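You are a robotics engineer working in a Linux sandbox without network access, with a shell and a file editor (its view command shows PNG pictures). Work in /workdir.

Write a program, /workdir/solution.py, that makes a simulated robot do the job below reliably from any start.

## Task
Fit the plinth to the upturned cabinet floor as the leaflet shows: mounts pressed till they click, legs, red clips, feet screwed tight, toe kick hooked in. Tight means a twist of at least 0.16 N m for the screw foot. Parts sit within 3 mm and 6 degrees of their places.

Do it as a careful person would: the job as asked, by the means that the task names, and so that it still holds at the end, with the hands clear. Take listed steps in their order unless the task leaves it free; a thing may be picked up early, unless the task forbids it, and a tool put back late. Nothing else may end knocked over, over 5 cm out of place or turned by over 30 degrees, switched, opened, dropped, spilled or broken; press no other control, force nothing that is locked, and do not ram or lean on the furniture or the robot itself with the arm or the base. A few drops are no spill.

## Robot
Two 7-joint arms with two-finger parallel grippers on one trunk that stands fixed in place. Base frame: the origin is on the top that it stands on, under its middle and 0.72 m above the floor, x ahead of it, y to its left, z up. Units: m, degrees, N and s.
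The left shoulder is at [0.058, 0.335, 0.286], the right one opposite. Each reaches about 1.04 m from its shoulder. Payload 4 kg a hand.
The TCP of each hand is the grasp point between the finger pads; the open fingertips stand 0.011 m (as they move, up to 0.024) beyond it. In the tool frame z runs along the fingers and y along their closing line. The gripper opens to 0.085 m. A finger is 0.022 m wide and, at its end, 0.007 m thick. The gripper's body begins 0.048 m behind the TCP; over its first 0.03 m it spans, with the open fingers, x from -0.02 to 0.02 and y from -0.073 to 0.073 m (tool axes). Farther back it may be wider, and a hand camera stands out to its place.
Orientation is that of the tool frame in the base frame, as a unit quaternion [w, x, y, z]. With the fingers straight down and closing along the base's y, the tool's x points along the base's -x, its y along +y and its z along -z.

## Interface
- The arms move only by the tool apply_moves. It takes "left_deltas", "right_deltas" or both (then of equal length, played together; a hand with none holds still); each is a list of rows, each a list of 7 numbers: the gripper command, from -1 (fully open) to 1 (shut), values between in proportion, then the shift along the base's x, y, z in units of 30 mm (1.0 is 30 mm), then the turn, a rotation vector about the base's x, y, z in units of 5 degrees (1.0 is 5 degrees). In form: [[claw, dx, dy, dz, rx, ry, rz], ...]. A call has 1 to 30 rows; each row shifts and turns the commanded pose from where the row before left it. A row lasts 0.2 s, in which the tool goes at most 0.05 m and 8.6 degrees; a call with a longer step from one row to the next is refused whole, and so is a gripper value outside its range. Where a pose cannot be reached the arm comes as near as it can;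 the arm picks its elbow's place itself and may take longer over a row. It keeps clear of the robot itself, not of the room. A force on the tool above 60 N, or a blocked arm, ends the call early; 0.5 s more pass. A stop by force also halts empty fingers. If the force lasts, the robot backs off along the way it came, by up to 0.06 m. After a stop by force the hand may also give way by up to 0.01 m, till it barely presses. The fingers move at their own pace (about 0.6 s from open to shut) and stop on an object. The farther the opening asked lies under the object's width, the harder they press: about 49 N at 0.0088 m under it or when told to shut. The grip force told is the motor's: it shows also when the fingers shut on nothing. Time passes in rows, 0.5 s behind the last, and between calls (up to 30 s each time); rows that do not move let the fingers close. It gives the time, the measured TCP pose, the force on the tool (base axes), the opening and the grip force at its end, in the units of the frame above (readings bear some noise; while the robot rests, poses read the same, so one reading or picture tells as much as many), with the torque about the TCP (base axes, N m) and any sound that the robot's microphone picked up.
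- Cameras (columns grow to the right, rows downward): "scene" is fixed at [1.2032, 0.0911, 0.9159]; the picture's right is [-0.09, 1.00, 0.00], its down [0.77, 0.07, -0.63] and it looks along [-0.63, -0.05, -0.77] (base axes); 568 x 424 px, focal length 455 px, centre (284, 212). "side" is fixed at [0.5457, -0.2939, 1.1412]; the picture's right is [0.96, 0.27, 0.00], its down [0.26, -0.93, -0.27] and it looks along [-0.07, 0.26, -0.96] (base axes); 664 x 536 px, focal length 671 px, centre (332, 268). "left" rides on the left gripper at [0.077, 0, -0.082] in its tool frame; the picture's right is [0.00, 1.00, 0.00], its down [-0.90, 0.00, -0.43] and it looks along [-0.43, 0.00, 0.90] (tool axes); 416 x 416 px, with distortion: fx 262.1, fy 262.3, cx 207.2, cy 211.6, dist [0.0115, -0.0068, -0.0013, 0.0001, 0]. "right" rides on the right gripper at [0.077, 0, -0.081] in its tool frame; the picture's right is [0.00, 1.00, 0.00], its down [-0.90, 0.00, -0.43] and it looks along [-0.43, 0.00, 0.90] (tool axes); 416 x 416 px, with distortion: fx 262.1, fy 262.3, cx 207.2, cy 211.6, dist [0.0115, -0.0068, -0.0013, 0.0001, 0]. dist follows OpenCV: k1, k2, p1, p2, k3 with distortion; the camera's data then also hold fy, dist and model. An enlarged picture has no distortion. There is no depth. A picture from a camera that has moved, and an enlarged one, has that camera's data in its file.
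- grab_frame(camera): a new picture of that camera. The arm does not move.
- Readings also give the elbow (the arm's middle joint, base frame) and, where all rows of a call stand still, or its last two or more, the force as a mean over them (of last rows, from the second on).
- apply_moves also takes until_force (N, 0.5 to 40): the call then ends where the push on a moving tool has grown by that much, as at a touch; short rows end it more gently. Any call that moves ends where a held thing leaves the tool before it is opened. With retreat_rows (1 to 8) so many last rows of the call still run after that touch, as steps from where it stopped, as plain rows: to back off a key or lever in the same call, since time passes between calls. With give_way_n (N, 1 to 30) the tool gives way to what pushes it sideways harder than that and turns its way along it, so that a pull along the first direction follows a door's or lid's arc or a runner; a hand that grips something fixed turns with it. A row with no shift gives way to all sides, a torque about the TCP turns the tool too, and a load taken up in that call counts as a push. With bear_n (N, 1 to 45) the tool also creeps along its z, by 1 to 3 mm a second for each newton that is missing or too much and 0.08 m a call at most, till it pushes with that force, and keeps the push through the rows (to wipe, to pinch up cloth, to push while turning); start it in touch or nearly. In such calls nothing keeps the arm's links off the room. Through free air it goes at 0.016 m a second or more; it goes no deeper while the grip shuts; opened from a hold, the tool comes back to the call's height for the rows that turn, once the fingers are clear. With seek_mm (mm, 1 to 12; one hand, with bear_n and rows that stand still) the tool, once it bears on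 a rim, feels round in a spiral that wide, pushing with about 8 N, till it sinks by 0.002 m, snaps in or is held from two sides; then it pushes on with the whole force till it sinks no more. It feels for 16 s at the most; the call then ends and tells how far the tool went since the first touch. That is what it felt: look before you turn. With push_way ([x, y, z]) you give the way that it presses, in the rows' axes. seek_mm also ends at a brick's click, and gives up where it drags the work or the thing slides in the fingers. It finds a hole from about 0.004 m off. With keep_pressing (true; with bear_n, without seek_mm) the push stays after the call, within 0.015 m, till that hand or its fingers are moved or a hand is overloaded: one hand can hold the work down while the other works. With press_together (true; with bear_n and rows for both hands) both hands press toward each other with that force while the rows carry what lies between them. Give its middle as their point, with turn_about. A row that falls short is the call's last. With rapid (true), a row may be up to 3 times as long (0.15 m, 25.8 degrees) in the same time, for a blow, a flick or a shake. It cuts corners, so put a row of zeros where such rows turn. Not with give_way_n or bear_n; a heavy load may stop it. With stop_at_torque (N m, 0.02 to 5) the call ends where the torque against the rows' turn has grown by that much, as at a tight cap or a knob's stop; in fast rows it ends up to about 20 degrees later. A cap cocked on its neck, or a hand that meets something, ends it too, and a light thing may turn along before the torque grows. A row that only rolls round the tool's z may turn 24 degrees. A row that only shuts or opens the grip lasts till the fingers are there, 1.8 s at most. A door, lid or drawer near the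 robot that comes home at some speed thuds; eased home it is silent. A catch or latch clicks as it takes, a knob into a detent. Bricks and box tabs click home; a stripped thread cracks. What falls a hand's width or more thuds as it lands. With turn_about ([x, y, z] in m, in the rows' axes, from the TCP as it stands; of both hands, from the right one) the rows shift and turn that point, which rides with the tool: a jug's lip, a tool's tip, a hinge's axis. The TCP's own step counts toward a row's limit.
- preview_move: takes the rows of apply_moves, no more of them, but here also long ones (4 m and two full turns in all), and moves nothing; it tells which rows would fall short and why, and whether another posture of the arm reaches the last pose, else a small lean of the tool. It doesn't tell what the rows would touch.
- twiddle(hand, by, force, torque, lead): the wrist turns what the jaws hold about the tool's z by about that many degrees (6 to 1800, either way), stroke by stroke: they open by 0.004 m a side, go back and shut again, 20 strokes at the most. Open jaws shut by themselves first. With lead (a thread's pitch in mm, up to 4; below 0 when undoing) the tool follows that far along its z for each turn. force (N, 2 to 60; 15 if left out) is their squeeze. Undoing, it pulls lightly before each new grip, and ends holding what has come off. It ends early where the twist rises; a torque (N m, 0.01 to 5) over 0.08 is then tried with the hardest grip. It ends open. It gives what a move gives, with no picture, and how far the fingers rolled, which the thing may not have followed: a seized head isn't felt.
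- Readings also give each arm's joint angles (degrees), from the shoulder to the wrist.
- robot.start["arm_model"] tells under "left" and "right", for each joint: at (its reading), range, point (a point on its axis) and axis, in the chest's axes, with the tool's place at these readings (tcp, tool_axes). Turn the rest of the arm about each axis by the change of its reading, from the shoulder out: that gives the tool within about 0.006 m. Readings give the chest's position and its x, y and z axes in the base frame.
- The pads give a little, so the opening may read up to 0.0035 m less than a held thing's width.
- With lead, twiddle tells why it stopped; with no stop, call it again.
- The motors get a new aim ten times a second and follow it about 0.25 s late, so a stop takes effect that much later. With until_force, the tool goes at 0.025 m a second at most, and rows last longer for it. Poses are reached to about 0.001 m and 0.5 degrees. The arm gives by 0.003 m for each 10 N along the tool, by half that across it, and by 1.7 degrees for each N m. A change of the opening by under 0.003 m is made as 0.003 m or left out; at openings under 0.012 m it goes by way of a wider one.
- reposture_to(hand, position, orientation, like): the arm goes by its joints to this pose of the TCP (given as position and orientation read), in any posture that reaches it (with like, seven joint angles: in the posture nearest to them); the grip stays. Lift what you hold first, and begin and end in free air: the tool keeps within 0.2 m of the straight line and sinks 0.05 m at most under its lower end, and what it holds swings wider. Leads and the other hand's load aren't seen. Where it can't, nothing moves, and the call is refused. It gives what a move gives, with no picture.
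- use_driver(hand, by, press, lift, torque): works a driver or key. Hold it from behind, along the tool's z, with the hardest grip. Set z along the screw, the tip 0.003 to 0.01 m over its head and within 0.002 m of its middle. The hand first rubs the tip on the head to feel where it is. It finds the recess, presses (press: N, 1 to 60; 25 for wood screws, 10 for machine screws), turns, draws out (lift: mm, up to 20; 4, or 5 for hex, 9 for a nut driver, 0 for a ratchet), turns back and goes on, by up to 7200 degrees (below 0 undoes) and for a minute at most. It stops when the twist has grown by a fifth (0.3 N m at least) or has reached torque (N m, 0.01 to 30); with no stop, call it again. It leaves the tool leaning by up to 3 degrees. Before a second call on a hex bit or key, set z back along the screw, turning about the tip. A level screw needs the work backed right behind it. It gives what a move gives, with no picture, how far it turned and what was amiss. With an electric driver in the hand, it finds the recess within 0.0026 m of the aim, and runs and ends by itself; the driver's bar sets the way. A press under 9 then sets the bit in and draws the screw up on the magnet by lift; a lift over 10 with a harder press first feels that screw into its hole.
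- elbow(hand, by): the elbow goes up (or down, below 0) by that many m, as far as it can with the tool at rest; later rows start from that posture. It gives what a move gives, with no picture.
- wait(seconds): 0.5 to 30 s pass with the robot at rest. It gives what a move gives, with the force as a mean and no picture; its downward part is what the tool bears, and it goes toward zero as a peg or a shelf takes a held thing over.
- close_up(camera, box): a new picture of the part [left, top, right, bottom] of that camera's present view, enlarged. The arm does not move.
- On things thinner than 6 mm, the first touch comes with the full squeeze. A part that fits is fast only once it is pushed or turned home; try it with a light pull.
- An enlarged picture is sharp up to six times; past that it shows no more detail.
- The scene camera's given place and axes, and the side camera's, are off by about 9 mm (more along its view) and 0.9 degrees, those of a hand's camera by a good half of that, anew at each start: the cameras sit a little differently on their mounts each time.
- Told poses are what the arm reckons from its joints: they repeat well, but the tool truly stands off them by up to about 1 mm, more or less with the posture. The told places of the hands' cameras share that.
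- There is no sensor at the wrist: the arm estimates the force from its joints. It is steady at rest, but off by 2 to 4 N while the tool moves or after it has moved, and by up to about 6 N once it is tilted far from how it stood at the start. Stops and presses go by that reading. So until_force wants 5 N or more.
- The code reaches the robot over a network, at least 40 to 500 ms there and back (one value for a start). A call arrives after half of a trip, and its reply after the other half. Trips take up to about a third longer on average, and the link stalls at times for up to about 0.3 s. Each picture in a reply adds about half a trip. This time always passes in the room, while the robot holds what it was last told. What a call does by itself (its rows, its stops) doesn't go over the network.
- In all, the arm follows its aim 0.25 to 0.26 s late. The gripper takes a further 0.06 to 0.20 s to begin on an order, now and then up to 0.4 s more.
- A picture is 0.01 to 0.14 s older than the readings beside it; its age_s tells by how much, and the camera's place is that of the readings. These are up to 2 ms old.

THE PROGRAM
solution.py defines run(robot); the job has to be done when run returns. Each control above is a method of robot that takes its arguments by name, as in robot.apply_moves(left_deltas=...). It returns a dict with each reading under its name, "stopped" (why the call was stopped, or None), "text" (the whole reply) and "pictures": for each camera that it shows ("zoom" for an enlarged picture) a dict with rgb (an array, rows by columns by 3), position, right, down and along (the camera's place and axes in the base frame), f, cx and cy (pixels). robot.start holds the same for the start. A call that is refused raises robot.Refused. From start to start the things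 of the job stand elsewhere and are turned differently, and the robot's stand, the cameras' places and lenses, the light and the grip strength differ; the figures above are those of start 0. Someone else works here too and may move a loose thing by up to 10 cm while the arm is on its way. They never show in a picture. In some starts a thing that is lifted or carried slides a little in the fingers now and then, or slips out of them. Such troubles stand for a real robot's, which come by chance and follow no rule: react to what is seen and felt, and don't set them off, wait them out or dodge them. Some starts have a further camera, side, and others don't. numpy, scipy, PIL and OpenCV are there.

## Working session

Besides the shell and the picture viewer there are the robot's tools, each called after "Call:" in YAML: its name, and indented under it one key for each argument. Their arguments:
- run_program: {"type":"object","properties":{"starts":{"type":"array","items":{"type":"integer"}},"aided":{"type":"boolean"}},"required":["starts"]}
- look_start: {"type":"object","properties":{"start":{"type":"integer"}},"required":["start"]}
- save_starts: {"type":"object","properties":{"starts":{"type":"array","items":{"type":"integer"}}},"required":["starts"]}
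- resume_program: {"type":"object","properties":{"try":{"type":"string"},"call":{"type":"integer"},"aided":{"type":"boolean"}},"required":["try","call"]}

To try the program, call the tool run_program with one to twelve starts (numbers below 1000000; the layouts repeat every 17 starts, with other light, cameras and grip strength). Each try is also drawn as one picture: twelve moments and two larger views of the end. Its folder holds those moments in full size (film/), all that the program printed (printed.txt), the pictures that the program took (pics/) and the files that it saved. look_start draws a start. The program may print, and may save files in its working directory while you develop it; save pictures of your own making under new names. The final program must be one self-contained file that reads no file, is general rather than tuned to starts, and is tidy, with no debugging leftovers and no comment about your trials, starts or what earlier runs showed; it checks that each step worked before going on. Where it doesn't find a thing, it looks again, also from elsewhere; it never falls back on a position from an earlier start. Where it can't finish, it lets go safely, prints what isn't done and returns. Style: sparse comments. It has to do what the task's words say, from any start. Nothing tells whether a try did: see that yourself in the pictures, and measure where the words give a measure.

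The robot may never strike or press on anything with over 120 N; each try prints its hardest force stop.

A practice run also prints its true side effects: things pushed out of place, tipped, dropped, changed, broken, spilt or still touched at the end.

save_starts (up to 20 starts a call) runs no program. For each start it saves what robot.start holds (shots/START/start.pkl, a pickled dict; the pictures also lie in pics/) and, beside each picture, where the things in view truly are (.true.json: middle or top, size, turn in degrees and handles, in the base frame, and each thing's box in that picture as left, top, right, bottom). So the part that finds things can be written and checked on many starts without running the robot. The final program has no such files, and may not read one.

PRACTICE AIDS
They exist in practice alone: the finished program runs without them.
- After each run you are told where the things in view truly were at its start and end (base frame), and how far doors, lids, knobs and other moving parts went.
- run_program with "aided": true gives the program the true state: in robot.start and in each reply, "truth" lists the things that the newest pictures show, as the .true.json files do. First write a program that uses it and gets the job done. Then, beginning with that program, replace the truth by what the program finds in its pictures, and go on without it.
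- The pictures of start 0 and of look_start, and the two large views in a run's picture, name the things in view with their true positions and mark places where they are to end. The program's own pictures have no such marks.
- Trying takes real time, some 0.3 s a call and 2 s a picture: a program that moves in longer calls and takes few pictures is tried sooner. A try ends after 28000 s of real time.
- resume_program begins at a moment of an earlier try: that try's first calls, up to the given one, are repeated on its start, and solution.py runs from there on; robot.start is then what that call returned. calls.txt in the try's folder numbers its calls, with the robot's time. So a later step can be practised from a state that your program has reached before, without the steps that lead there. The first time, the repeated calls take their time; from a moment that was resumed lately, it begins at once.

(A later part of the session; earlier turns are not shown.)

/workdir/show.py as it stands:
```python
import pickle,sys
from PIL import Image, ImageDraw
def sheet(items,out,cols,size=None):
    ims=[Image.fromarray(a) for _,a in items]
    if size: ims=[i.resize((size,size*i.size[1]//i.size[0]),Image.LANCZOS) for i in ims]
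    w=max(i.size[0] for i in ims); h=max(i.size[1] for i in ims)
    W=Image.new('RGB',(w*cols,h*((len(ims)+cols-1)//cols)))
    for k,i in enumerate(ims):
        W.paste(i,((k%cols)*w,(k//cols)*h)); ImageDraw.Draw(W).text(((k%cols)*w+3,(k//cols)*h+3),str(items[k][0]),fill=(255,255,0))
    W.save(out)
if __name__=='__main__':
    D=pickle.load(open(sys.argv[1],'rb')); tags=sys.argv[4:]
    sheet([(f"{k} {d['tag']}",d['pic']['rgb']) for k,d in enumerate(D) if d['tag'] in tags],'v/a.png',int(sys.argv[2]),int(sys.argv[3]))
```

View /workdir/v/a.png

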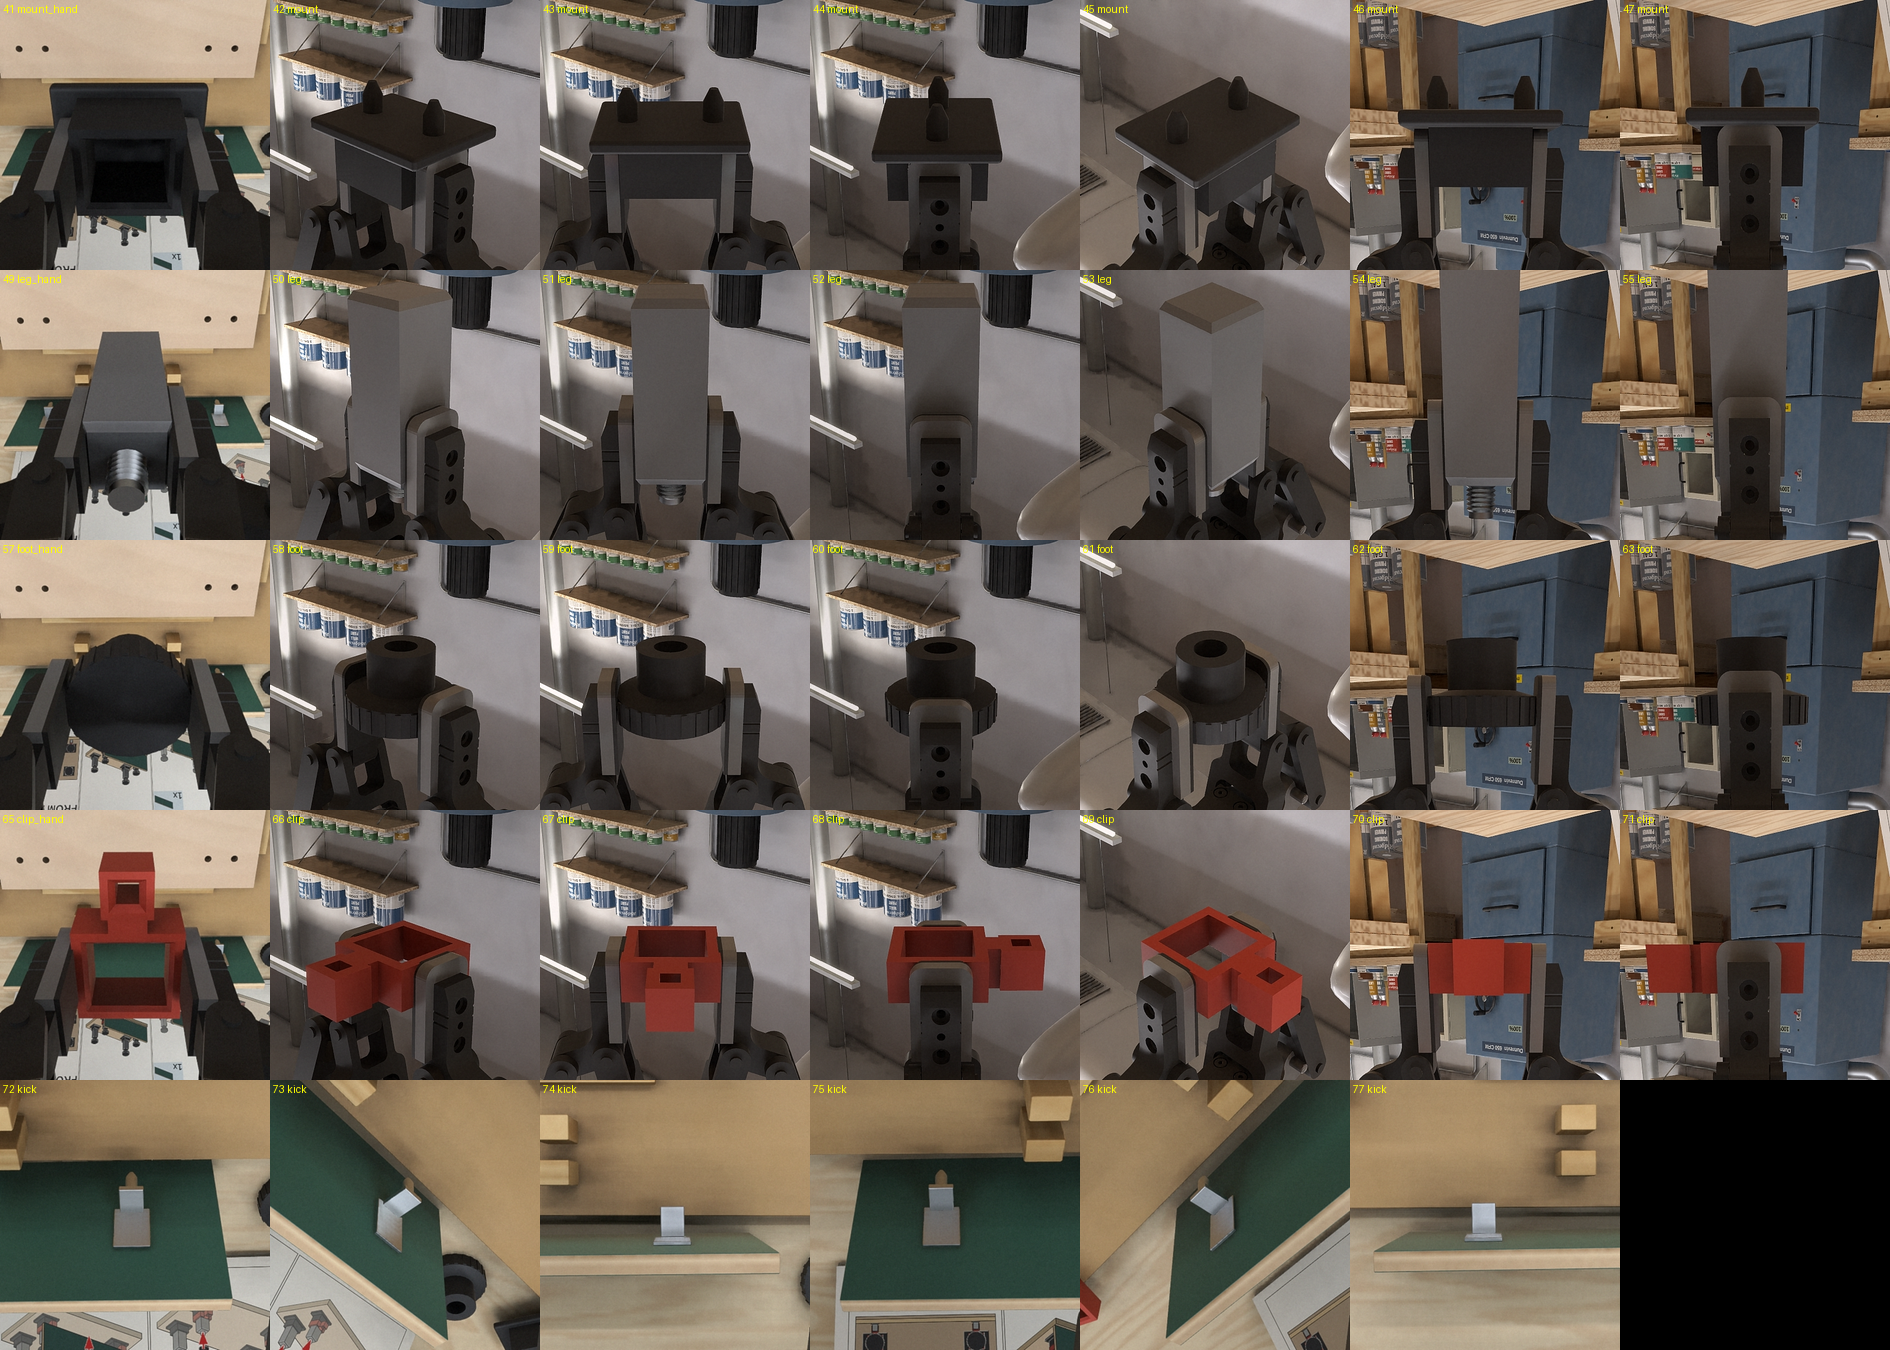

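```bash
cd /workdir; python3 show.py runs/008_start1/geo1.pkl 6 300 grip fing jig
```

```text
(no output)
```

View /workdir/v/a.png

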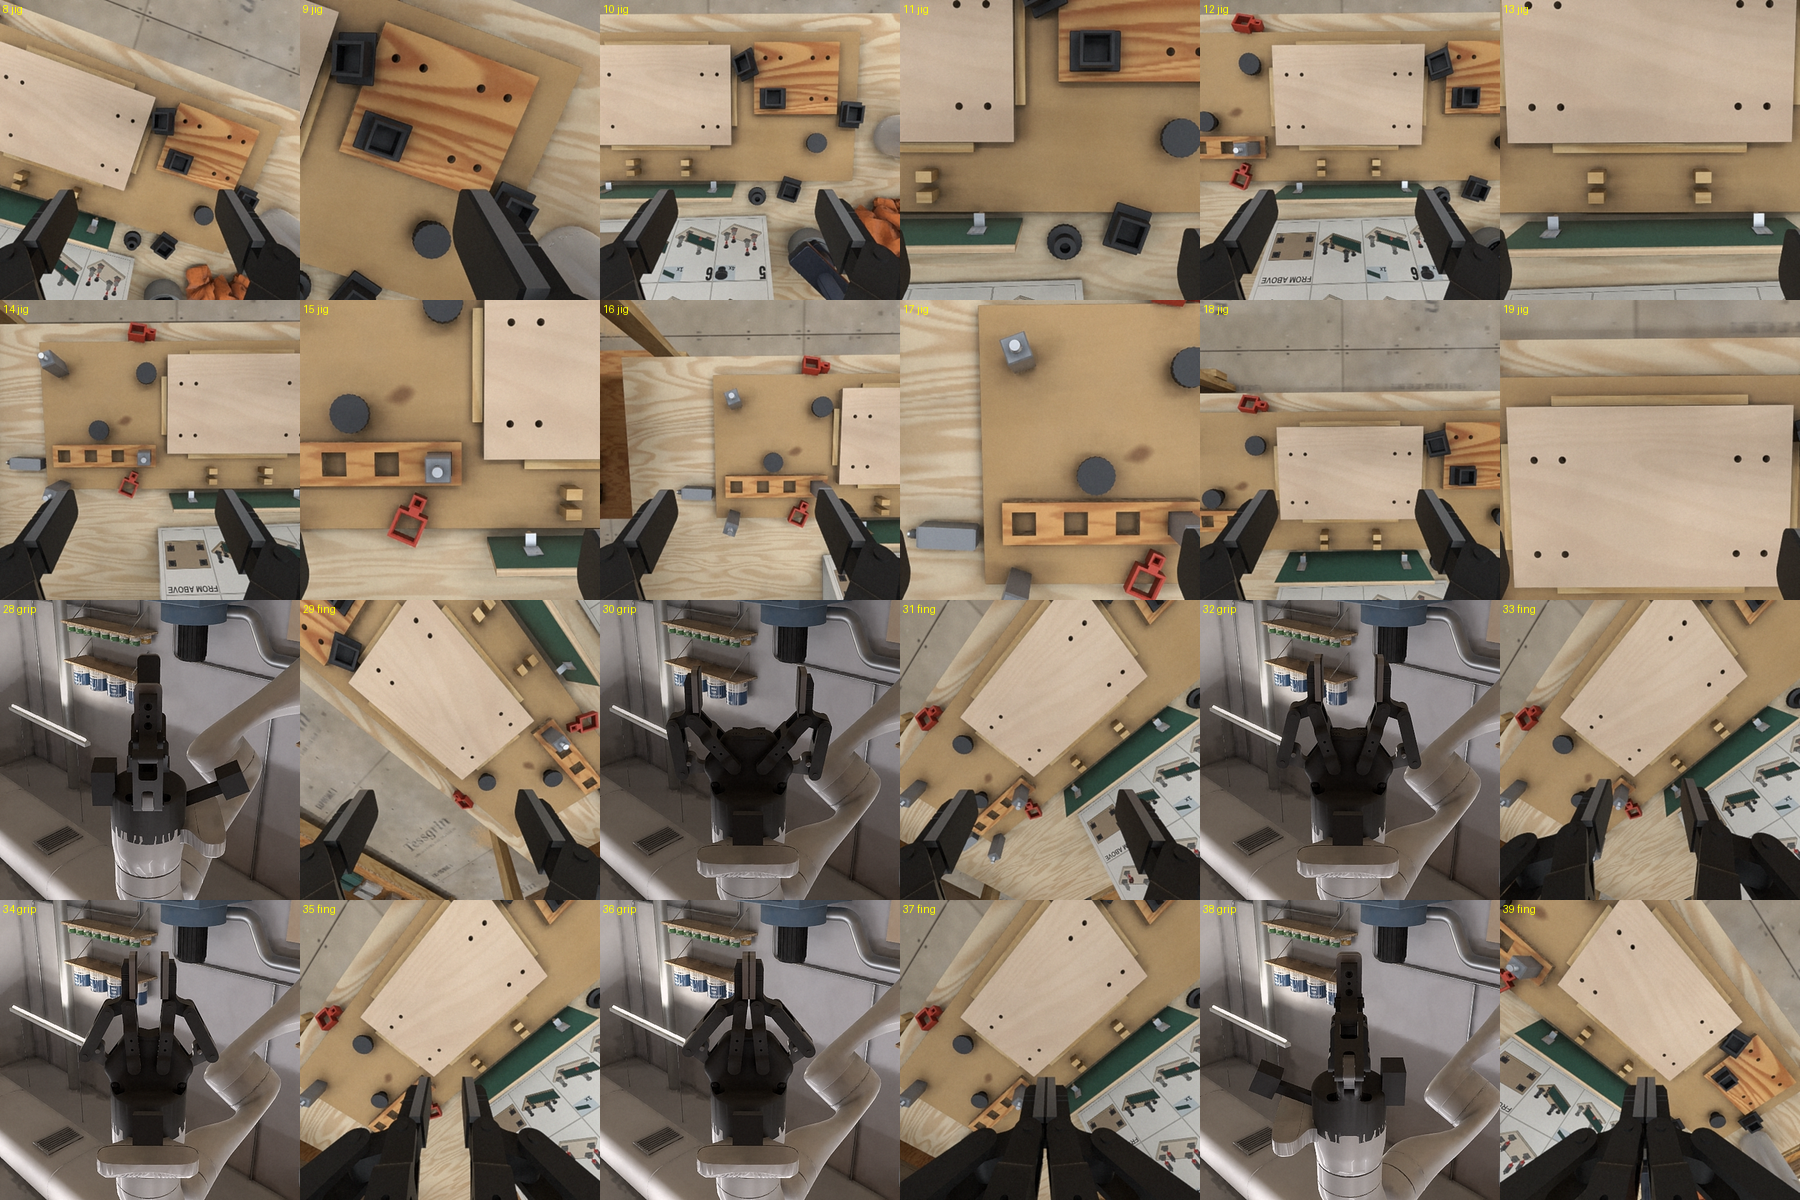

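```bash
cd /workdir
mkdir -p src; cat > src/a_base.py <<'E'
"""Fits the plinth to the cabinet floor: mounts, legs, clips, feet and toe kick."""
import itertools

import cv2
import numpy as np
from scipy.optimize import least_squares
from scipy.spatial.transform import Rotation

MM = 0.001
X, Y, Z = np.eye(3)


class Trouble(Exception):
    """A step did not work; the caller may try it another way."""


# ---------------------------------------------------------------- geometry

def unit(v):
    return v / np.maximum(np.linalg.norm(v, axis=-1, keepdims=True), 1e-12)


def turn(axis, degrees):
    return Rotation.from_rotvec(np.multiply.outer(degrees, axis), degrees=True).as_matrix()


def rotvec(R):
    return Rotation.from_matrix(R).as_rotvec(degrees=True)


def angle(a, b):
    return np.degrees(np.arccos(np.clip(np.sum(unit(a) * unit(b), -1), -1, 1)))


def align(a, b):
    """The least turn that takes direction a to direction b."""
    axis = np.cross(a, b)
    if np.linalg.norm(axis) < 1e-9:
        axis = np.cross(a, X if abs(a[0]) < 0.9 else Y)
    return turn(unit(axis), angle(a, b))


def pose(p=(0, 0, 0), R=np.eye(3)):
    p, R = np.asarray(p, float), np.asarray(R, float)
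    T = np.zeros(np.broadcast_shapes(p.shape[:-1], R.shape[:-2]) + (4, 4))
    T[..., :3, :3], T[..., :3, 3], T[..., 3, 3] = R, p, 1
    return T


def inv(T):
    return np.linalg.inv(T)


def place(T, points):
    return np.asarray(points) @ np.swapaxes(T[..., :3, :3], -1, -2) + (
        T[..., None, :3, 3] if T.ndim > 2 else T[:3, 3])


def shifted(T, by):
    return pose(T[..., :3, 3] + by, T[..., :3, :3])


def heading(v):
    return np.degrees(np.arctan2(v[..., 1], v[..., 0]))


def wrap(degrees):
    return (degrees + 180) % 360 - 180


E
cat > src/b_shape.py <<'E'
# ---------------------------------------------------------------- shapes

def rect(hx, hy, z, x=0.0, y=0.0):
    return [(x + a * hx, y + b * hy, z) for a, b in ((1, 1), (-1, 1), (-1, -1), (1, -1))]


def circle(r, z, x=0.0, y=0.0, n=12):
    return [(x + r * np.cos(a), y + r * np.sin(a), z) for a in np.arange(n) * 2 * np.pi / n]


class Shape:
    """A solid lofted through rings (mm): up the outside, over the top and down the inside."""

    def __init__(self, lofts, spacing=2.5):
        faces, edges = [], []
        for rings in lofts:
            rings = np.array(rings, float) * MM
            a, b = rings[:-1], rings[1:]
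            quads = np.stack([a, np.roll(a, -1, 1), np.roll(b, -1, 1), b], 2)
            normal = unit(np.cross(quads[:, :, 2] - quads[:, :, 0], quads[:, :, 3] - quads[:, :, 1]))
            n = rings.shape[1]
            cap = lambda sign: np.tile(Z * sign, (1, n, 1))
            hollow = rings[0, 0, 2] > rings[-1, 0, 2]
            around = np.concatenate([cap(1 if hollow else -1), normal, cap(-1 if hollow else 1)])
            faces += list(quads.reshape(-1, 4, 3))
            for ring in (rings[0], rings[-1]) if n == 4 or np.ptp(np.linalg.norm(rings[0] - rings[0].mean(0), axis=1)) < 1e-6 else ():
                pass
            for k, j in itertools.product(range(len(rings)), range(n)):
                edges.append((rings[k, j], rings[k, (j + 1) % n], around[k, j], around[k + 1, j], False))
                if k + 1 < len(rings):
                    edges.append((rings[k, j], rings[k + 1, j], normal[k, j - 1], normal[k, j], n > 4 and angle(normal[k, j - 1], normal[k, j]) < 40))
E
echo
```

```text
(no output)
```

```bash
cd /workdir; cat > src/b_shape.py <<'E'
# ---------------------------------------------------------------- shapes (mm)

def rect(hx, hy, z, x=0.0, y=0.0):
    return [(x + a * hx, y + b * hy, z) for a, b in ((1, 1), (-1, 1), (-1, -1), (1, -1))]


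def circle(r, z, x=0.0, y=0.0, n=12):
    return [(x + r * np.cos(a), y + r * np.sin(a), z) for a in np.arange(n) * 2 * np.pi / n]


def block(x0, x1, y0, y1, z0, z1):
    return [rect((x1 - x0) / 2, (y1 - y0) / 2, z, (x0 + x1) / 2, (y0 + y1) / 2) for z in (z0, z1)]


class Shape:
    """Solids lofted through rings, as faces and as points along their edges."""

    def __init__(self, lofts, spacing=2.5, seam=None):
        quads, edges = [], []
        for rings in lofts:
            rings = np.array(rings, float) * MM
            n = rings.shape[1]
            if not np.allclose(rings[0], rings[-1]):
                ends = np.repeat(rings[[0, -1]].mean(1, keepdims=True), n, 1)
                rings = np.concatenate([ends[:1], rings, ends[1:]])
            a, b = rings[:-1], rings[1:]
            q = np.stack([a, np.roll(a, -1, 1), np.roll(b, -1, 1), b], 2)
            normal = self.facing(q)
            quads += list(q.reshape(-1, 4, 3))
            for k, j in itertools.product(range(len(q)), range(n)):
                edges.append((q[k, j, 0], q[k, j, 1], normal[k - 1, j], normal[k, j], False))
                edges.append((q[k, j, 0], q[k, j, 3], normal[k, j - 1], normal[k, j], n > 4))
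        self.quads = np.array(quads)
        self.normals = self.facing(self.quads)
        self.corners = np.unique(self.quads.reshape(-1, 3).round(6), axis=0)
        self.radius = np.linalg.norm(self.corners, axis=1).max()
        rows = []
        for a, b, n1, n2, smooth in edges:
            length = np.linalg.norm(b - a)
            if length > 1.5 * MM and angle(n1, n2) > 2:
                count = max(1, round(length / MM / spacing))
                rows += [(*(a + (b - a) * (i + 0.5) / count), *((b - a) / length), *n1, *n2, smooth)
                         for i in range(count)]
        rows = np.array(rows)
        if seam:
            rows = rows[~seam(*(rows[:, :3] / MM).T)]
        self.points, self.along, self.n1, self.n2 = np.split(rows[:, :12], 4, 1)
        self.smooth = rows[:, 12] > 0

    @staticmethod
    def facing(q):
        return unit(np.cross(q[..., 2, :] - q[..., 0, :], q[..., 3, :] - q[..., 1, :]))

    def covers(self, eye, points, behind=0.3 * MM):
        """Which points this shape hides from the eye (all in its own frame)."""
        q = self.quads - eye
        reach = np.einsum("fi,fi->f", q[:, 0], self.normals)
        front = reach < 0
        q, rays = q[front], (points - eye).T
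        inside = (np.cross(q, np.roll(q, -1, 1)) @ rays <= 1e-13).all(1)
        return (inside & (self.normals[front] @ rays < reach[front, None] - behind)).any(0)

    def visible(self, eye):
        """Indices of the edge points seen from the eye, and which lie on the outline."""
        rays = eye - self.points
        f1, f2 = (np.einsum("ni,ni->n", rays, n) > 0 for n in (self.n1, self.n2))
        seen = np.flatnonzero((f1 != f2) | (f1 & f2 & ~self.smooth))
        seen = seen[~self.covers(eye, self.points[seen])]
        out = unit(np.cross(self.along[seen], rays[seen]))
        out *= np.sign(np.einsum("ni,ni->n", out, self.n1[seen] + self.n2[seen]))[:, None]
        outline = (f1 != f2)[seen] & ~self.covers(eye, self.points[seen] + 0.8 * MM * out, -1.0)
        return seen, out, outline


E
cat > src/c_view.py <<'E'
# ---------------------------------------------------------------- pictures

class View:
    """One picture with the camera's pose (x right, y down, z along)."""

    def __init__(self, picture, T):
        self.rgb = cv2.GaussianBlur(picture["rgb"].astype(np.float32), (0, 0), 0.7)
        self.f = float(picture["f"])
        self.centre = np.array([picture["cx"], picture["cy"]]) - 0.5
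        self.size = np.array(self.rgb.shape[1::-1])
        self.T = T
        self.blockers = []

    @property
    def eye(self):
        return self.T[:3, 3]

    def project(self, points):
        q = (points - self.eye) @ self.T[:3, :3]
        return self.f * q[..., :2] / np.maximum(q[..., 2:], 1e-3) + self.centre

    def depth(self, points):
        return (points - self.eye) @ self.T[:3, 2]

    def rays(self, pixels):
        q = (np.asarray(pixels) - self.centre) / self.f
        return np.concatenate([q, np.ones_like(q[..., :1])], -1) @ self.T[:3, :3].T

    def on_plane(self, pixels, z):
        rays = self.rays(pixels)
        return self.eye + rays * (z - self.eye[2]) / np.minimum(rays[..., 2:], -1e-3)

    def sample(self, pixels, image=None):
        grid = pixels.reshape(len(pixels), -1, 2).astype(np.float32)
        image = self.rgb if image is None else image
        found = cv2.remap(image, grid, None, cv2.INTER_LINEAR, borderMode=cv2.BORDER_REPLICATE)
        return found.reshape(pixels.shape[:-1] + image.shape[2:])

    def shows(self, points, margin=3):
        uv = self.project(points)
        ok = ((uv > margin) & (uv < self.size - 1 - margin)).all(-1) & (self.depth(points) > 0.02)
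        for shape, T in self.blockers:
            back = inv(T)
            ok &= ~shape.covers(place(back, self.eye), place(back, points), -0.002)
        return ok

    def edges(self, points, along, reach):
        """Looks across each edge for the likeliest step in colour: the plane it lies in."""
        uv = self.project(points)
        tangent = unit(self.project(points + 1e-4 * along) - uv)
        normal = tangent[:, ::-1] * (1, -1)
        span = max(reach * self.f / np.median(self.depth(points)), 1.5)
        step = max(1.0, span / 12)
        offsets = np.arange(-np.ceil(span / step) - 2, np.ceil(span / step) + 3) * step
        grid = (uv[:, None, None] + offsets[:, None, None] * normal[:, None, None]
                + np.array([-3, -1.5, 0, 1.5, 3])[:, None] * tangent[:, None, None])
        strip = self.sample(grid).mean(2)
        jump = np.linalg.norm(strip[:, 2:] - strip[:, :-2], axis=2)
        level = np.linalg.norm(strip[:, 2:] + strip[:, :-2], axis=2) / 2
        contrast = (jump / (level + 25))[:, 1:-1]
        left, mid, right = jump[:, :-2], jump[:, 1:-1], jump[:, 2:]
        where = offsets[2:-2] + step * np.clip(0.5 * (left - right) / np.minimum(
            left - 2 * mid + right, -1e-6), -0.5, 0.5)
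        merit = (np.tanh(contrast / 0.15) * np.exp(-0.7 * (where / span) ** 2)
                 * ((mid >= left) & (mid > right)))
        best = np.arange(len(uv)), merit.argmax(1)
        hit = uv + where[best][:, None] * normal
        planes = unit(np.cross(self.rays(hit), self.rays(hit + tangent)))
        return planes, np.tanh(contrast[best] / 0.1) ** 2 * (merit[best] > 0)


def edge_terms(shape, T, view, seen, reach):
    """Misfit (m), weight and derivative by (shift, turn) of each visible edge point."""
    arm = shape.points[seen] @ T[:3, :3].T
    points = arm + T[:3, 3]
    planes, weight = view.edges(points, shape.along[seen] @ T[:3, :3].T, reach)
    misfit = np.einsum("ni,ni->n", planes, points - view.eye)
    return misfit, weight, np.hstack([planes, np.cross(arm, planes)])


def in_sight(shape, T, view):
    seen, out, outline = shape.visible(place(inv(T), view.eye))
    ok = view.shows(place(T, shape.points[seen]))
    return seen[ok], out[ok], outline[ok]


def fit(shape, T, views, reaches=(5, 3.5, 2.5, 1.5, 1, 0.7, 0.7), stiffness=None):
    """Pulls the shape's edges onto those of the pictures; stiffness (6 x 6) holds it near T."""
    moved = np.zeros(6)
    for reach in np.array(reaches) * MM:
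        H = np.diag([1e-2] * 3 + [1e-5] * 3)
        g = np.zeros(6)
        for view in views:
            seen, _, outline = in_sight(shape, T, view)
            if len(seen) > 3:
                misfit, weight, J = edge_terms(shape, T, view, seen, reach)
                weight = weight * np.where(outline, 1, 0.5) / (1 + (2.5 * misfit / reach) ** 2)
                H, g = H + J.T @ (J * weight[:, None]), g + J.T @ (weight * misfit)
        if stiffness is not None:
            H, g = H + stiffness, g + stiffness @ moved
        step = -np.linalg.solve(H, g)
        moved += step
        T = pose(T[:3, 3] + step[:3], Rotation.from_rotvec(step[3:]).as_matrix() @ T[:3, :3])
    return T


E
cat > dev.py <<'E'
import glob,pickle,sys,time
import numpy as np
np.set_printoptions(precision=4,suppress=True,linewidth=170)
for _f in sorted(glob.glob('/workdir/src/*.py')): exec(compile(open(_f).read(),_f,'exec'),globals())
from show import sheet
def overlay(view,items,scale=1):
    im=np.clip(255*(view.rgb/255)**0.6,0,255).astype(np.uint8)
    if scale!=1: im=cv2.resize(im,None,fx=scale,fy=scale,interpolation=cv2.INTER_CUBIC)
    for shape,T in items:
        seen,_,ol=in_sight(shape,T,view)
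        for p,o in zip((view.project(place(T,shape.points[seen]))+.5)*scale-.5,ol):
            cv2.circle(im,(int(p[0]*16),int(p[1]*16)),12,(0,255,0) if o else (0,200,255),-1,cv2.LINE_AA,4)
    return im
E
cat > geo_cal.py <<'E'
from dev import *
D=pickle.load(open('runs/008_start1/geo1.pkl','rb'))
HP=np.array([[sx*x,y,0] for sx in(-1,1) for y in(-0.045,0.065) for x in(0.099,0.131)])
RN=Rotation.from_rotvec([-20.03,-20.0,88.42],degrees=True).as_matrix()
def told(d):
    p=d['pic']; Rc=Rotation.from_matrix(np.c_[p['right'],p['down'],p['along']]).as_matrix()
    return pose(d['p']+Rc@RN.T@np.array([0.077,0,-0.0815]),Rc)
def blobs(v):
    g=v.rgb.mean(2); bg=cv2.medianBlur(g.astype(np.uint8),61).astype(np.float32)
    n,lab,st,cen=cv2.connectedComponentsWithStats((g<0.62*bg).astype(np.uint8))
    return [cen[i] for i in range(1,n) if 80<st[i,4]<600 and .7<st[i,2]/st[i,3]<1.4 and st[i,4]>.68*st[i,2]*st[i,3]]
J0=pose([0.4985,-0.0106,0.032],turn(Z,45)); CAL={}
for side in('left','right'):
    O=[]
    for d in D:
        if d['tag']=='cal' and d['side']==side:
            v=View(d['pic'],told(d))
            for c in blobs(v):
                e=np.linalg.norm(place(J0,HP)-v.on_plane(c,0.032),axis=1)
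                if e.min()<0.014: O.append((e.argmin(),v,c))
    def res(x):
        K=pose(x[:3],Rotation.from_rotvec(x[3:6]).as_matrix()); H=place(pose([x[6],x[7],0])@J0@pose(R=turn(Z,x[8])),HP); out=[]
        for i,v,c in O:
            q=place(inv(v.T@K),H[i]); out+=list((q[:2]/q[2]-(c-v.centre)/v.f)*q[2]*1000)
        return np.array(out)
    s=least_squares(res,np.zeros(9),loss='soft_l1',f_scale=0.3); x=s.x
    CAL[side]=pose(x[:3],Rotation.from_rotvec(x[3:6]).as_matrix())
    if __name__=='__main__': print(side,len(O),x[:3]*1e3,np.degrees(x[3:6]),x[6:8]*1e3,x[8],np.sqrt(np.mean(s.fun**2)))
def V(k): return View(D[k]['pic'],told(D[k])@CAL[D[k]['side']])
def ortho(v,T,x0,x1,y0,y1,s,grid=10):
    xs=np.arange(x0,x1,1/s); ys=np.arange(y1,y0,-1/s)
    P=place(T,np.stack([*np.meshgrid(xs,ys),np.zeros((len(ys),len(xs)))],-1)*MM)
    uv=v.project(P); im=np.clip(255*(v.sample(uv)/255)**0.6,0,255).astype(np.uint8); im[((uv<0)|(uv>v.size)).any(-1)]=0
    for x in range(int(np.ceil(x0/grid)*grid),x1,grid):
        c=int((x-x0)*s); im[::(2 if x%(5*grid)==0 else 5),c]=(255,0,0)
        if x%(5*grid)==0: cv2.putText(im,str(x),(c+2,24),0,.4,(255,255,0))
    for y in range(int(np.ceil((y0+1)/grid)*grid),y1,grid):
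        c=int((y1-y)*s); im[c,::(2 if y%(5*grid)==0 else 5)]=(255,0,0)
        if y%(5*grid)==0: cv2.putText(im,str(y),(2,c-2),0,.4,(255,255,0))
    return im
if __name__=='__main__':
    out=[]
    for k in(28,30,36):
        p,R,w=D[k]['other']; v=V(k)
        T=pose(p,R)@pose(R=np.c_[X,Z,-Y] if k==28 else np.c_[Y,Z,X])
        out.append((k,ortho(v,T,-110,120,-200,40,2.6)))
    sheet(out,'v/a.png',3)
E
python3 geo_cal.py
```

```text
left 32 [ 2.8765 -0.3337  1.2097] [-0.1463 -0.412   0.1093] [-0.0879  0.6812] 0.0762724024873136 0.07672230002324702
right 32 [ 2.973   2.2749 -4.3589] [-0.3381 -0.318   0.5049] [-0.1399  1.6268] -0.6945807658563959 0.08735270965280435
```

View /workdir/v/a.png

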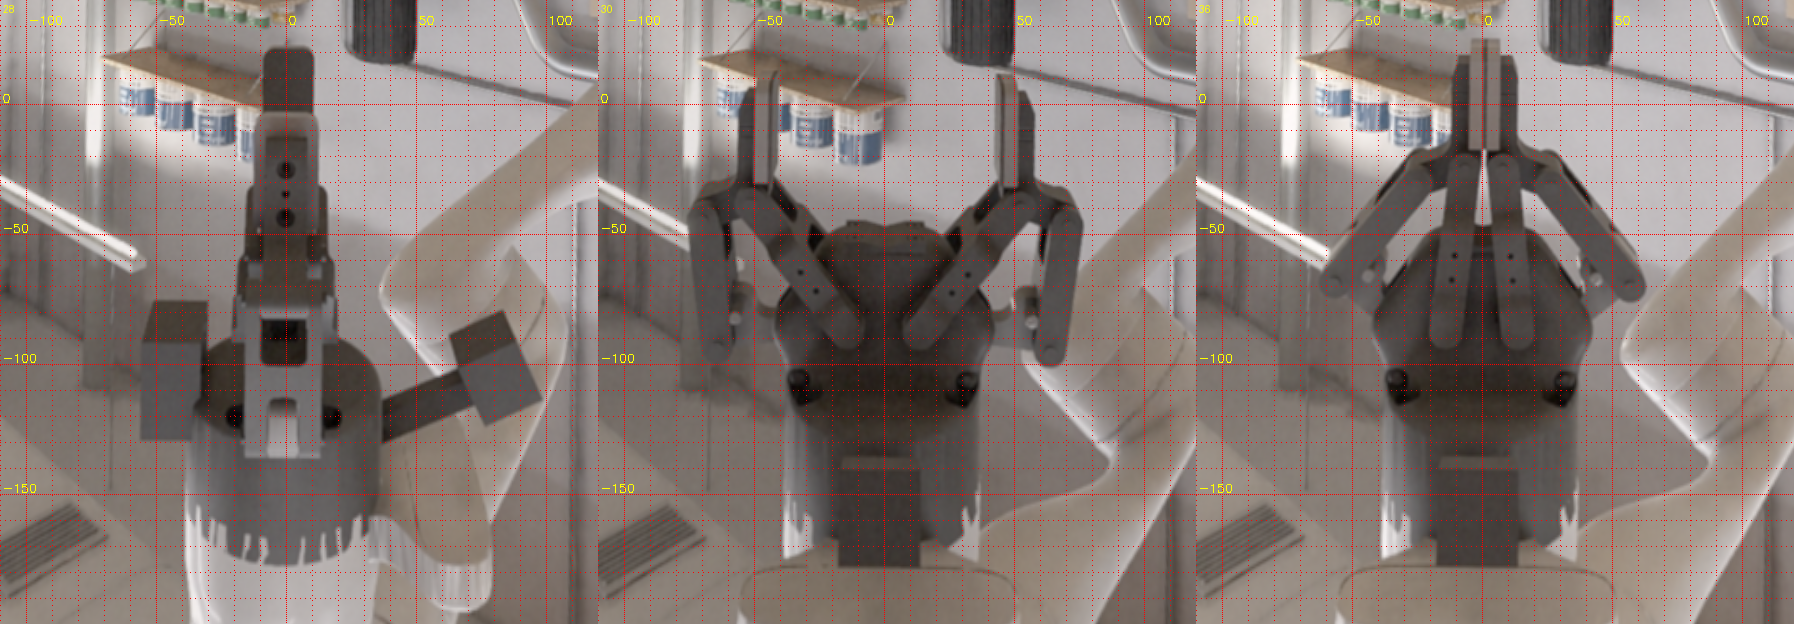

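```bash
cd /workdir
cat > geo_jig.py <<'E'
from geo_cal import *
J=pose([0.4984,-0.0100,0],turn(Z,45.05))
out=[]
for k,z,box in[(9,.028,(-440,-140,-170,130)),(13,.032,(-170,170,-130,200)),(15,.028,(130,440,-60,220)),(10,.014,(-520,-120,-230,400)),(16,.014,(120,700,-230,300))]:
    out.append((k,ortho(V(k),shifted(J,[0,0,z]),*box,600/max(box[1]-box[0],box[3]-box[2]),10 if k in(9,13,15) else 20)))
sheet(out,'v/a.png',3)
E
python3 geo_jig.py
```

```text
(no output)
```

View /workdir/v/a.png

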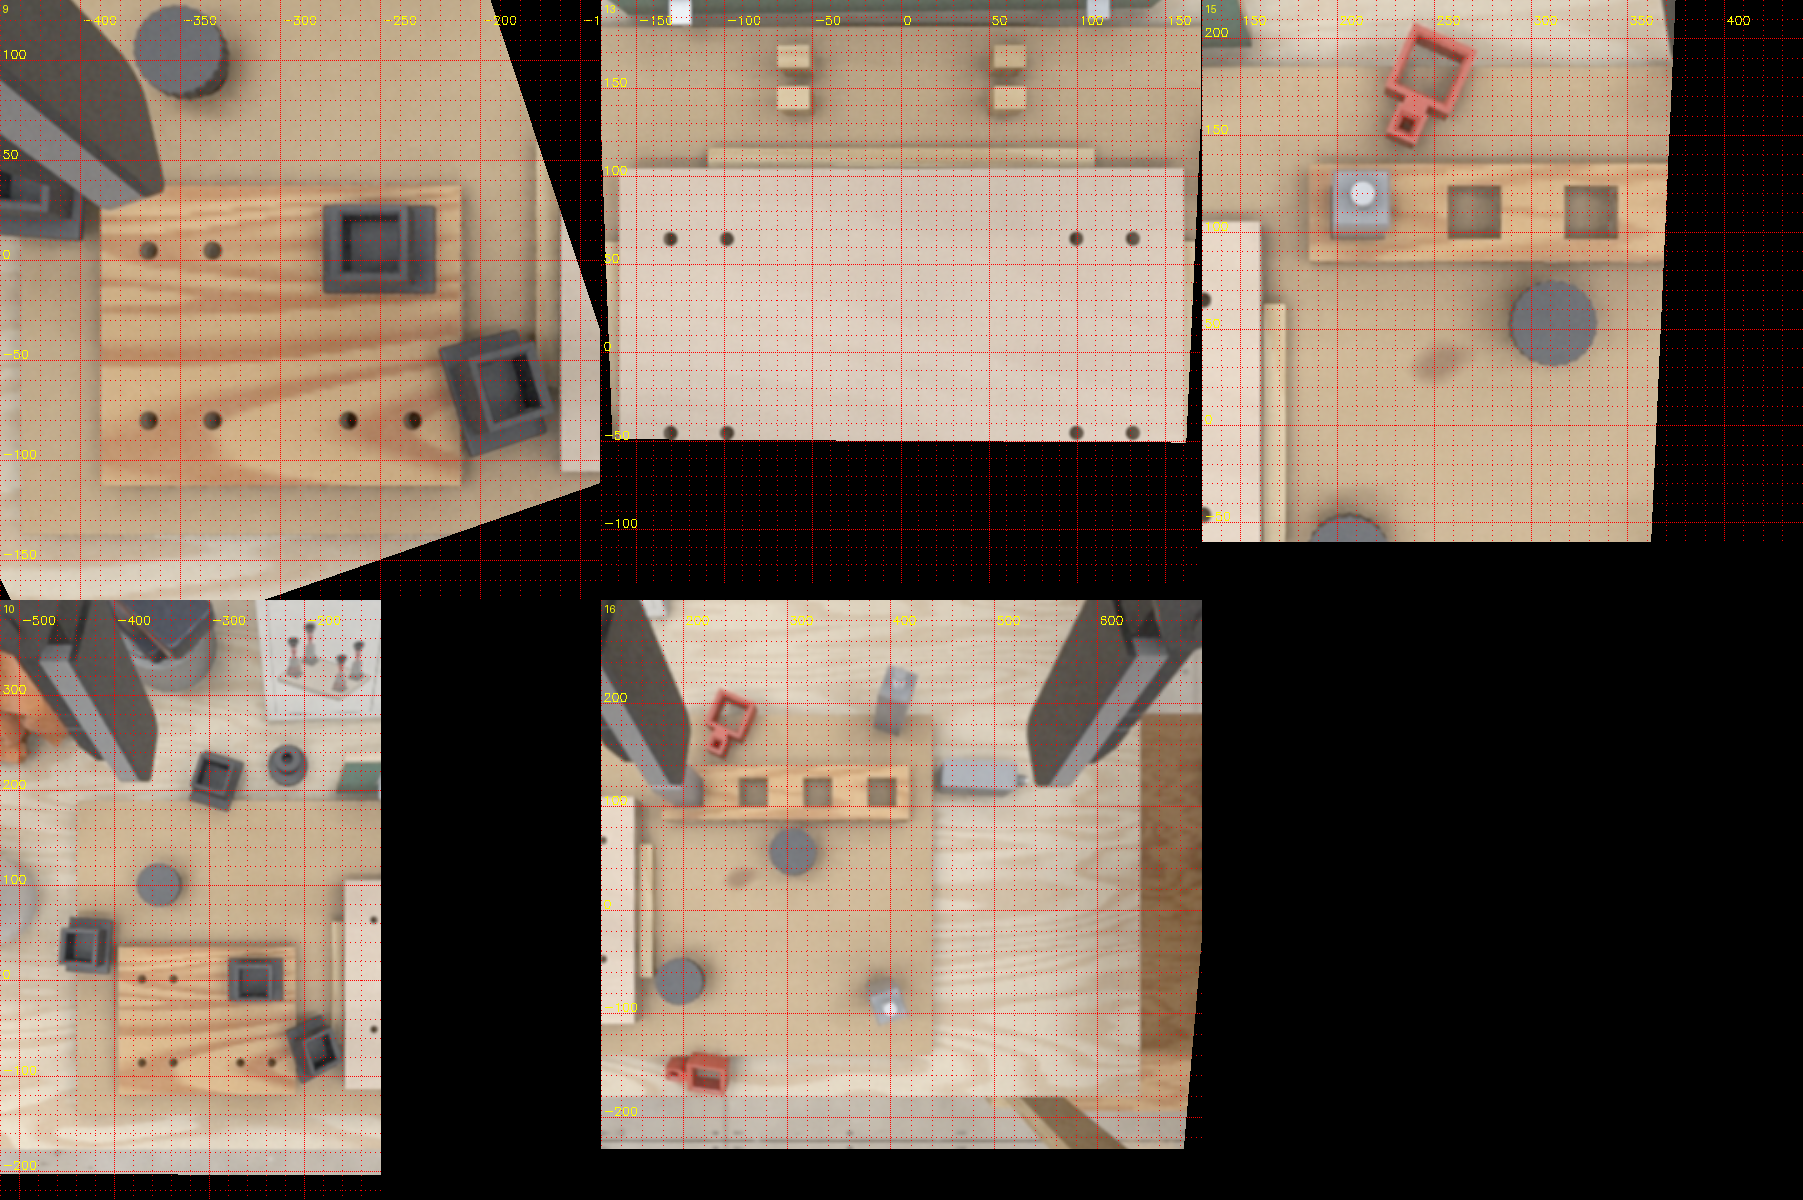

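```bash
cd /workdir
cat > geo_parts.py <<'E'
from geo_cal import *
def mount(p):
    c=p['c']
    return Shape([[rect(p['px']-c,p['py']-c,p['z0']),rect(p['px'],p['py'],p['z0']+c),rect(p['px'],p['py'],p['z1']-c),rect(p['px']-c,p['py']-c,p['z1'])],
      [rect(18,18,p['z1']),rect(18,18,18),rect(p['i1'],p['i1'],18),rect(p['i0'],p['i0'],p['zi']),rect(p['i0'],p['i0'],p['zf'])]]+
      [[circle(p['r0'],p['zp'],x),circle(p['r1'],p['zt'],x),circle(p['r1'],p['z0'],x)] for x in(-16,16)],1.5)
def leg(p):
    return Shape([[rect(p['b'],p['b'],-41.5),rect(13,13,p['z0']),rect(13,13,p['z1']),rect(p['t'],p['t'],p['z2'])],
      [circle(p['r'],p['z2'],n=16),circle(p['r'],p['z3'],n=16),circle(p['r1'],p['z4'],n=16)]],1.5)
def foot(p):
    return Shape([[circle(*a,n=24) for a in[(p['b'],0),(p['b'],p['z0']),(p['s'],p['z0']),(p['s'],p['z1']),(21.3,p['z1']),(21.3,14)]]],1.5)
def clip(p):
    h=p['h']; e=p['e']; y=p['y']
    def tube(o,i,i1,zc,y): return [rect(o,o,-h,0,y),rect(o,o,h,0,y),rect(i1,i1,h,0,y),rect(i,i,zc,0,y),rect(i,i,-h,0,y),rect(o,o,-h,0,y)]
    n=p['n']
    return Shape([tube(18,p['i'],p['i1'],p['zc'],0),tube(e,p['j'],p['j1'],p['zj'],y),block(-n,n,y+e,-18,-h,h)],1.5,
        seam=lambda a,b,c:(abs(a)<n-.1)&(b<-17.9)&(b>y+e-.1))
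def dims(fn,p,ks,init,fixed=()):
    vs=[V(k) for k in ks]; S=fn(p); Ts=[]
    for k,v in zip(ks,vs):
        d=D[k]; T=init(d)
        if 'other' in d or 'hand' in d['tag']:
            pp,R,w=d['other'] if 'other' in d else (d['p'],d['R'],d['w']); w*=500; tip=np.sqrt(57.15**2-(w-5)**2)-32.5
            v.blockers=[(Shape([block(-12,12,w,w+14,-60,tip+1),block(-12,12,-w-14,-w,-60,tip+1),block(-20,20,w+1,70,-100,tip-38),block(-20,20,-70,-w-1,-100,tip-38)]),pose(pp,R))]
        Ts.append(fit(S,T,[v],(4,3,3,2,2,1.5,1.5,1,1)))
    names=[n for n in p if n not in fixed]
    for reach in (2,2,1.5,1.5,1,1,.7,.7,.5,.5,.5):
        S=fn(p); dP=[]
        for n in names:
            S2=fn({**p,n:p[n]+1e-5}); dP.append((S2.points-S.points)/1e-5 if S2.points.shape==S.points.shape else 0*S.points)
        dP=np.array(dP); N=len(names); H=np.eye(N+6*len(vs))*1e-9; H[:N,:N]+=np.eye(N)*1e-7; g=np.zeros(len(H)); ms=[]
        for i,(v,T) in enumerate(zip(vs,Ts)):
            seen,_,ol=in_sight(S,T,v); m,w,J=edge_terms(S,T,v,seen,reach*MM); w=w/(1+(2.5*m/reach/MM)**2)
            A=np.zeros((len(m),len(H))); A[:,N+6*i:N+6*i+6]=J; A[:,:N]=np.einsum('ni,pni->np',J[:,:3]@T[:3,:3],dP[:,seen])
            H+=A.T@(A*w[:,None]); g+=A.T@(w*m); ms.append(np.sqrt((w*m*m).sum()/w.sum())*1e3)
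        s=-np.linalg.solve(H,g)
        for j,n in enumerate(names): p[n]+=s[j]
        Ts=[pose(T[:3,3]+s[N+6*i:N+6*i+3],Rotation.from_rotvec(s[N+6*i+3:N+6*i+6]).as_matrix()@T[:3,:3]) for i,T in enumerate(Ts)]
    print(fn.__name__,{k:round(float(v),2) for k,v in p.items()},np.array(ms).round(2))
    for k,T in zip(ks,Ts):
        e=inv(init(D[k]))@T; print('   ',k,e[:3,3]*1e3,rotvec(e[:3,:3]).round(1))
    return [(k,overlay(v,[(fn(p),T)])) for k,v,T in zip(ks,vs,Ts)]
def ini(c,yaw,tcp,tyaw):
    P=pose(c,turn(Z,yaw)); G=inv(pose(tcp,turn(Z,tyaw)@np.diag([-1.,1,-1])))@P
    return lambda d: P if 'pre' in d['tag'] else (pose(*d['other'][:2]) if 'other' in d else pose(d['p'],d['R']))@G
if __name__=='__main__':
  out=[]
  out+=dims(mount,dict(px=28,py=22,z0=-6,z1=-1,c=.6,i1=14.5,i0=13.3,zi=16,zf=2,r0=2,r1=3.9,zp=-18,zt=-12),range(40,48),ini([.3185,-.1845,.034],45,[.3188,-.1856,.0561],135))[:7:2]
  out+=dims(leg,dict(b=11,z0=-37.5,z1=28,t=11,z2=30.5,r=5,z3=40,r1=4,z4=41.5),range(48,56),ini([.569,.216,.0555],45,[.569,.216,.0796],135))[:7:2]
  out+=dims(foot,dict(b=5.5,z0=-14,s=12,z1=4),range(56,64),ini([.679,.245,.028],45,[.6791,.2451,.0478],135))[:7:2]
  out+=dims(clip,dict(h=8,e=7.5,y=-31.5,i=13.5,i1=15,zc=6,j=3.5,j1=5,zj=6,n=5),range(64,72),ini([.5445,.2945,.022],21,[.5445,.2939,.0371],111))[:7:2]
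  sheet(out,'v/a.png',4,340)
E
python3 geo_parts.py
```

```text
mount {'px': 27.86, 'py': 21.67, 'z0': -4.98, 'z1': -1.56, 'c': 0.01, 'i1': 14.82, 'i0': 13.34, 'zi': 16.28, 'zf': -1.18, 'r0': 1.58, 'r1': 3.79, 'zp': -18.06, 'zt': -12.03} [0.09 0.1  0.15 0.1  0.07 0.12 0.11 0.13]
    40 [ 0.5813  1.2315 -0.01  ] [0.1 0.  0.1]
    41 [-0.516   0.271   0.0242] [ 0.1 -0.1 -0. ]
    42 [-1.2705 -0.8327 -0.2074] [-0.4  0.7  0.4]
    43 [-0.7046  0.852   0.7307] [-1.2  0.7  0.3]
    44 [ 0.18   -0.2323 -0.1102] [-0.6 -0.7  0.3]
    45 [ 0.8455 -0.494  -0.427 ] [-1.   0.3  0.1]
    46 [-1.9241 -3.795   1.2252] [ 2.2  0.8 -0.6]
    47 [-1.4835  1.0767  0.8545] [ 0.8 -1.5 -0.5]
leg {'b': 11.58, 'z0': -38.39, 'z1': 25.96, 't': 11.23, 'z2': 28.85, 'r': 5.27, 'z3': 38.49, 'r1': 5.19, 'z4': 41.34} [0.18 0.12 0.1  0.13 0.09 0.07 0.09 0.13]
    48 [0.0533 0.9138 0.9303] [3.1 0.3 0.1]
    49 [-0.0822 -0.9692  1.0458] [ 0.6 -0.4 -0.3]
    50 [-0.1649  0.091   0.2735] [0.3 0.5 0.3]
    51 [-0.0495  0.1726  0.4291] [-0.5  0.8  0.1]
    52 [-0.7703 -0.4581  0.0334] [-0.9 -0.6  0.2]
    53 [0.521  0.0965 0.3508] [-0.4  0.8  0.1]
    54 [-1.521  -1.0157  0.2808] [2.1 0.7 0.6]
    55 [  1.2393 -14.7631  -0.6551] [ -9.8  19.6 -75.1]
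foot {'b': 5.5, 'z0': -13.98, 's': 13.05, 'z1': 4.02} [0.14 0.12 0.09 0.08 0.12 0.1  0.08 0.12]
    56 [-0.2373 -0.5918  1.3526] [-1.6 -0.1  1.3]
    57 [ 0.0939  0.5473 -0.1973] [ 0.8 -0.7  1.1]
    58 [0.3569 0.5081 0.2886] [1.  0.4 0.2]
    59 [-0.1713  1.2198  0.6407] [0.6 0.5 2.8]
    60 [-0.4203 -0.1275  0.3966] [-0.6  0.3  0.8]
    61 [0.039  1.2723 0.692 ] [-0.2  0.5  2. ]
    62 [-1.2526  0.1698  0.1241] [ 0.3  0.5 75.6]
    63 [0.5554 1.6572 0.1504] [ 0.9 -0.1 26.3]
clip {'h': 8.01, 'e': 8.01, 'y': -30.97, 'i': 13.36, 'i1': 14.87, 'zc': 6.43, 'j': 3.56, 'j1': 5.59, 'zj': 5.9, 'n': 6.03} [0.05 0.07 0.05 0.05 0.05 0.04 0.04 0.16]
    64 [-0.5429  1.0152  0.3126] [0.1 0.  0.2]
    65 [-0.2048  0.5554  0.2964] [ 0.2  0.  -0. ]
    66 [-0.2833  0.5641  0.2211] [0.6 0.6 0. ]
    67 [-0.288   0.8669  0.3299] [0.1 0.9 0.2]
    68 [-0.3298  0.4007  0.2296] [-0.6  0.2  0.1]
    69 [0.2943 1.139  0.0332] [-0.4  0.7  0.1]
    70 [-1.5894  0.4254  0.6195] [0.1 0.8 0. ]
    71 [-19.7218   4.6994  -0.4168] [-1.   3.1 13.7]
```

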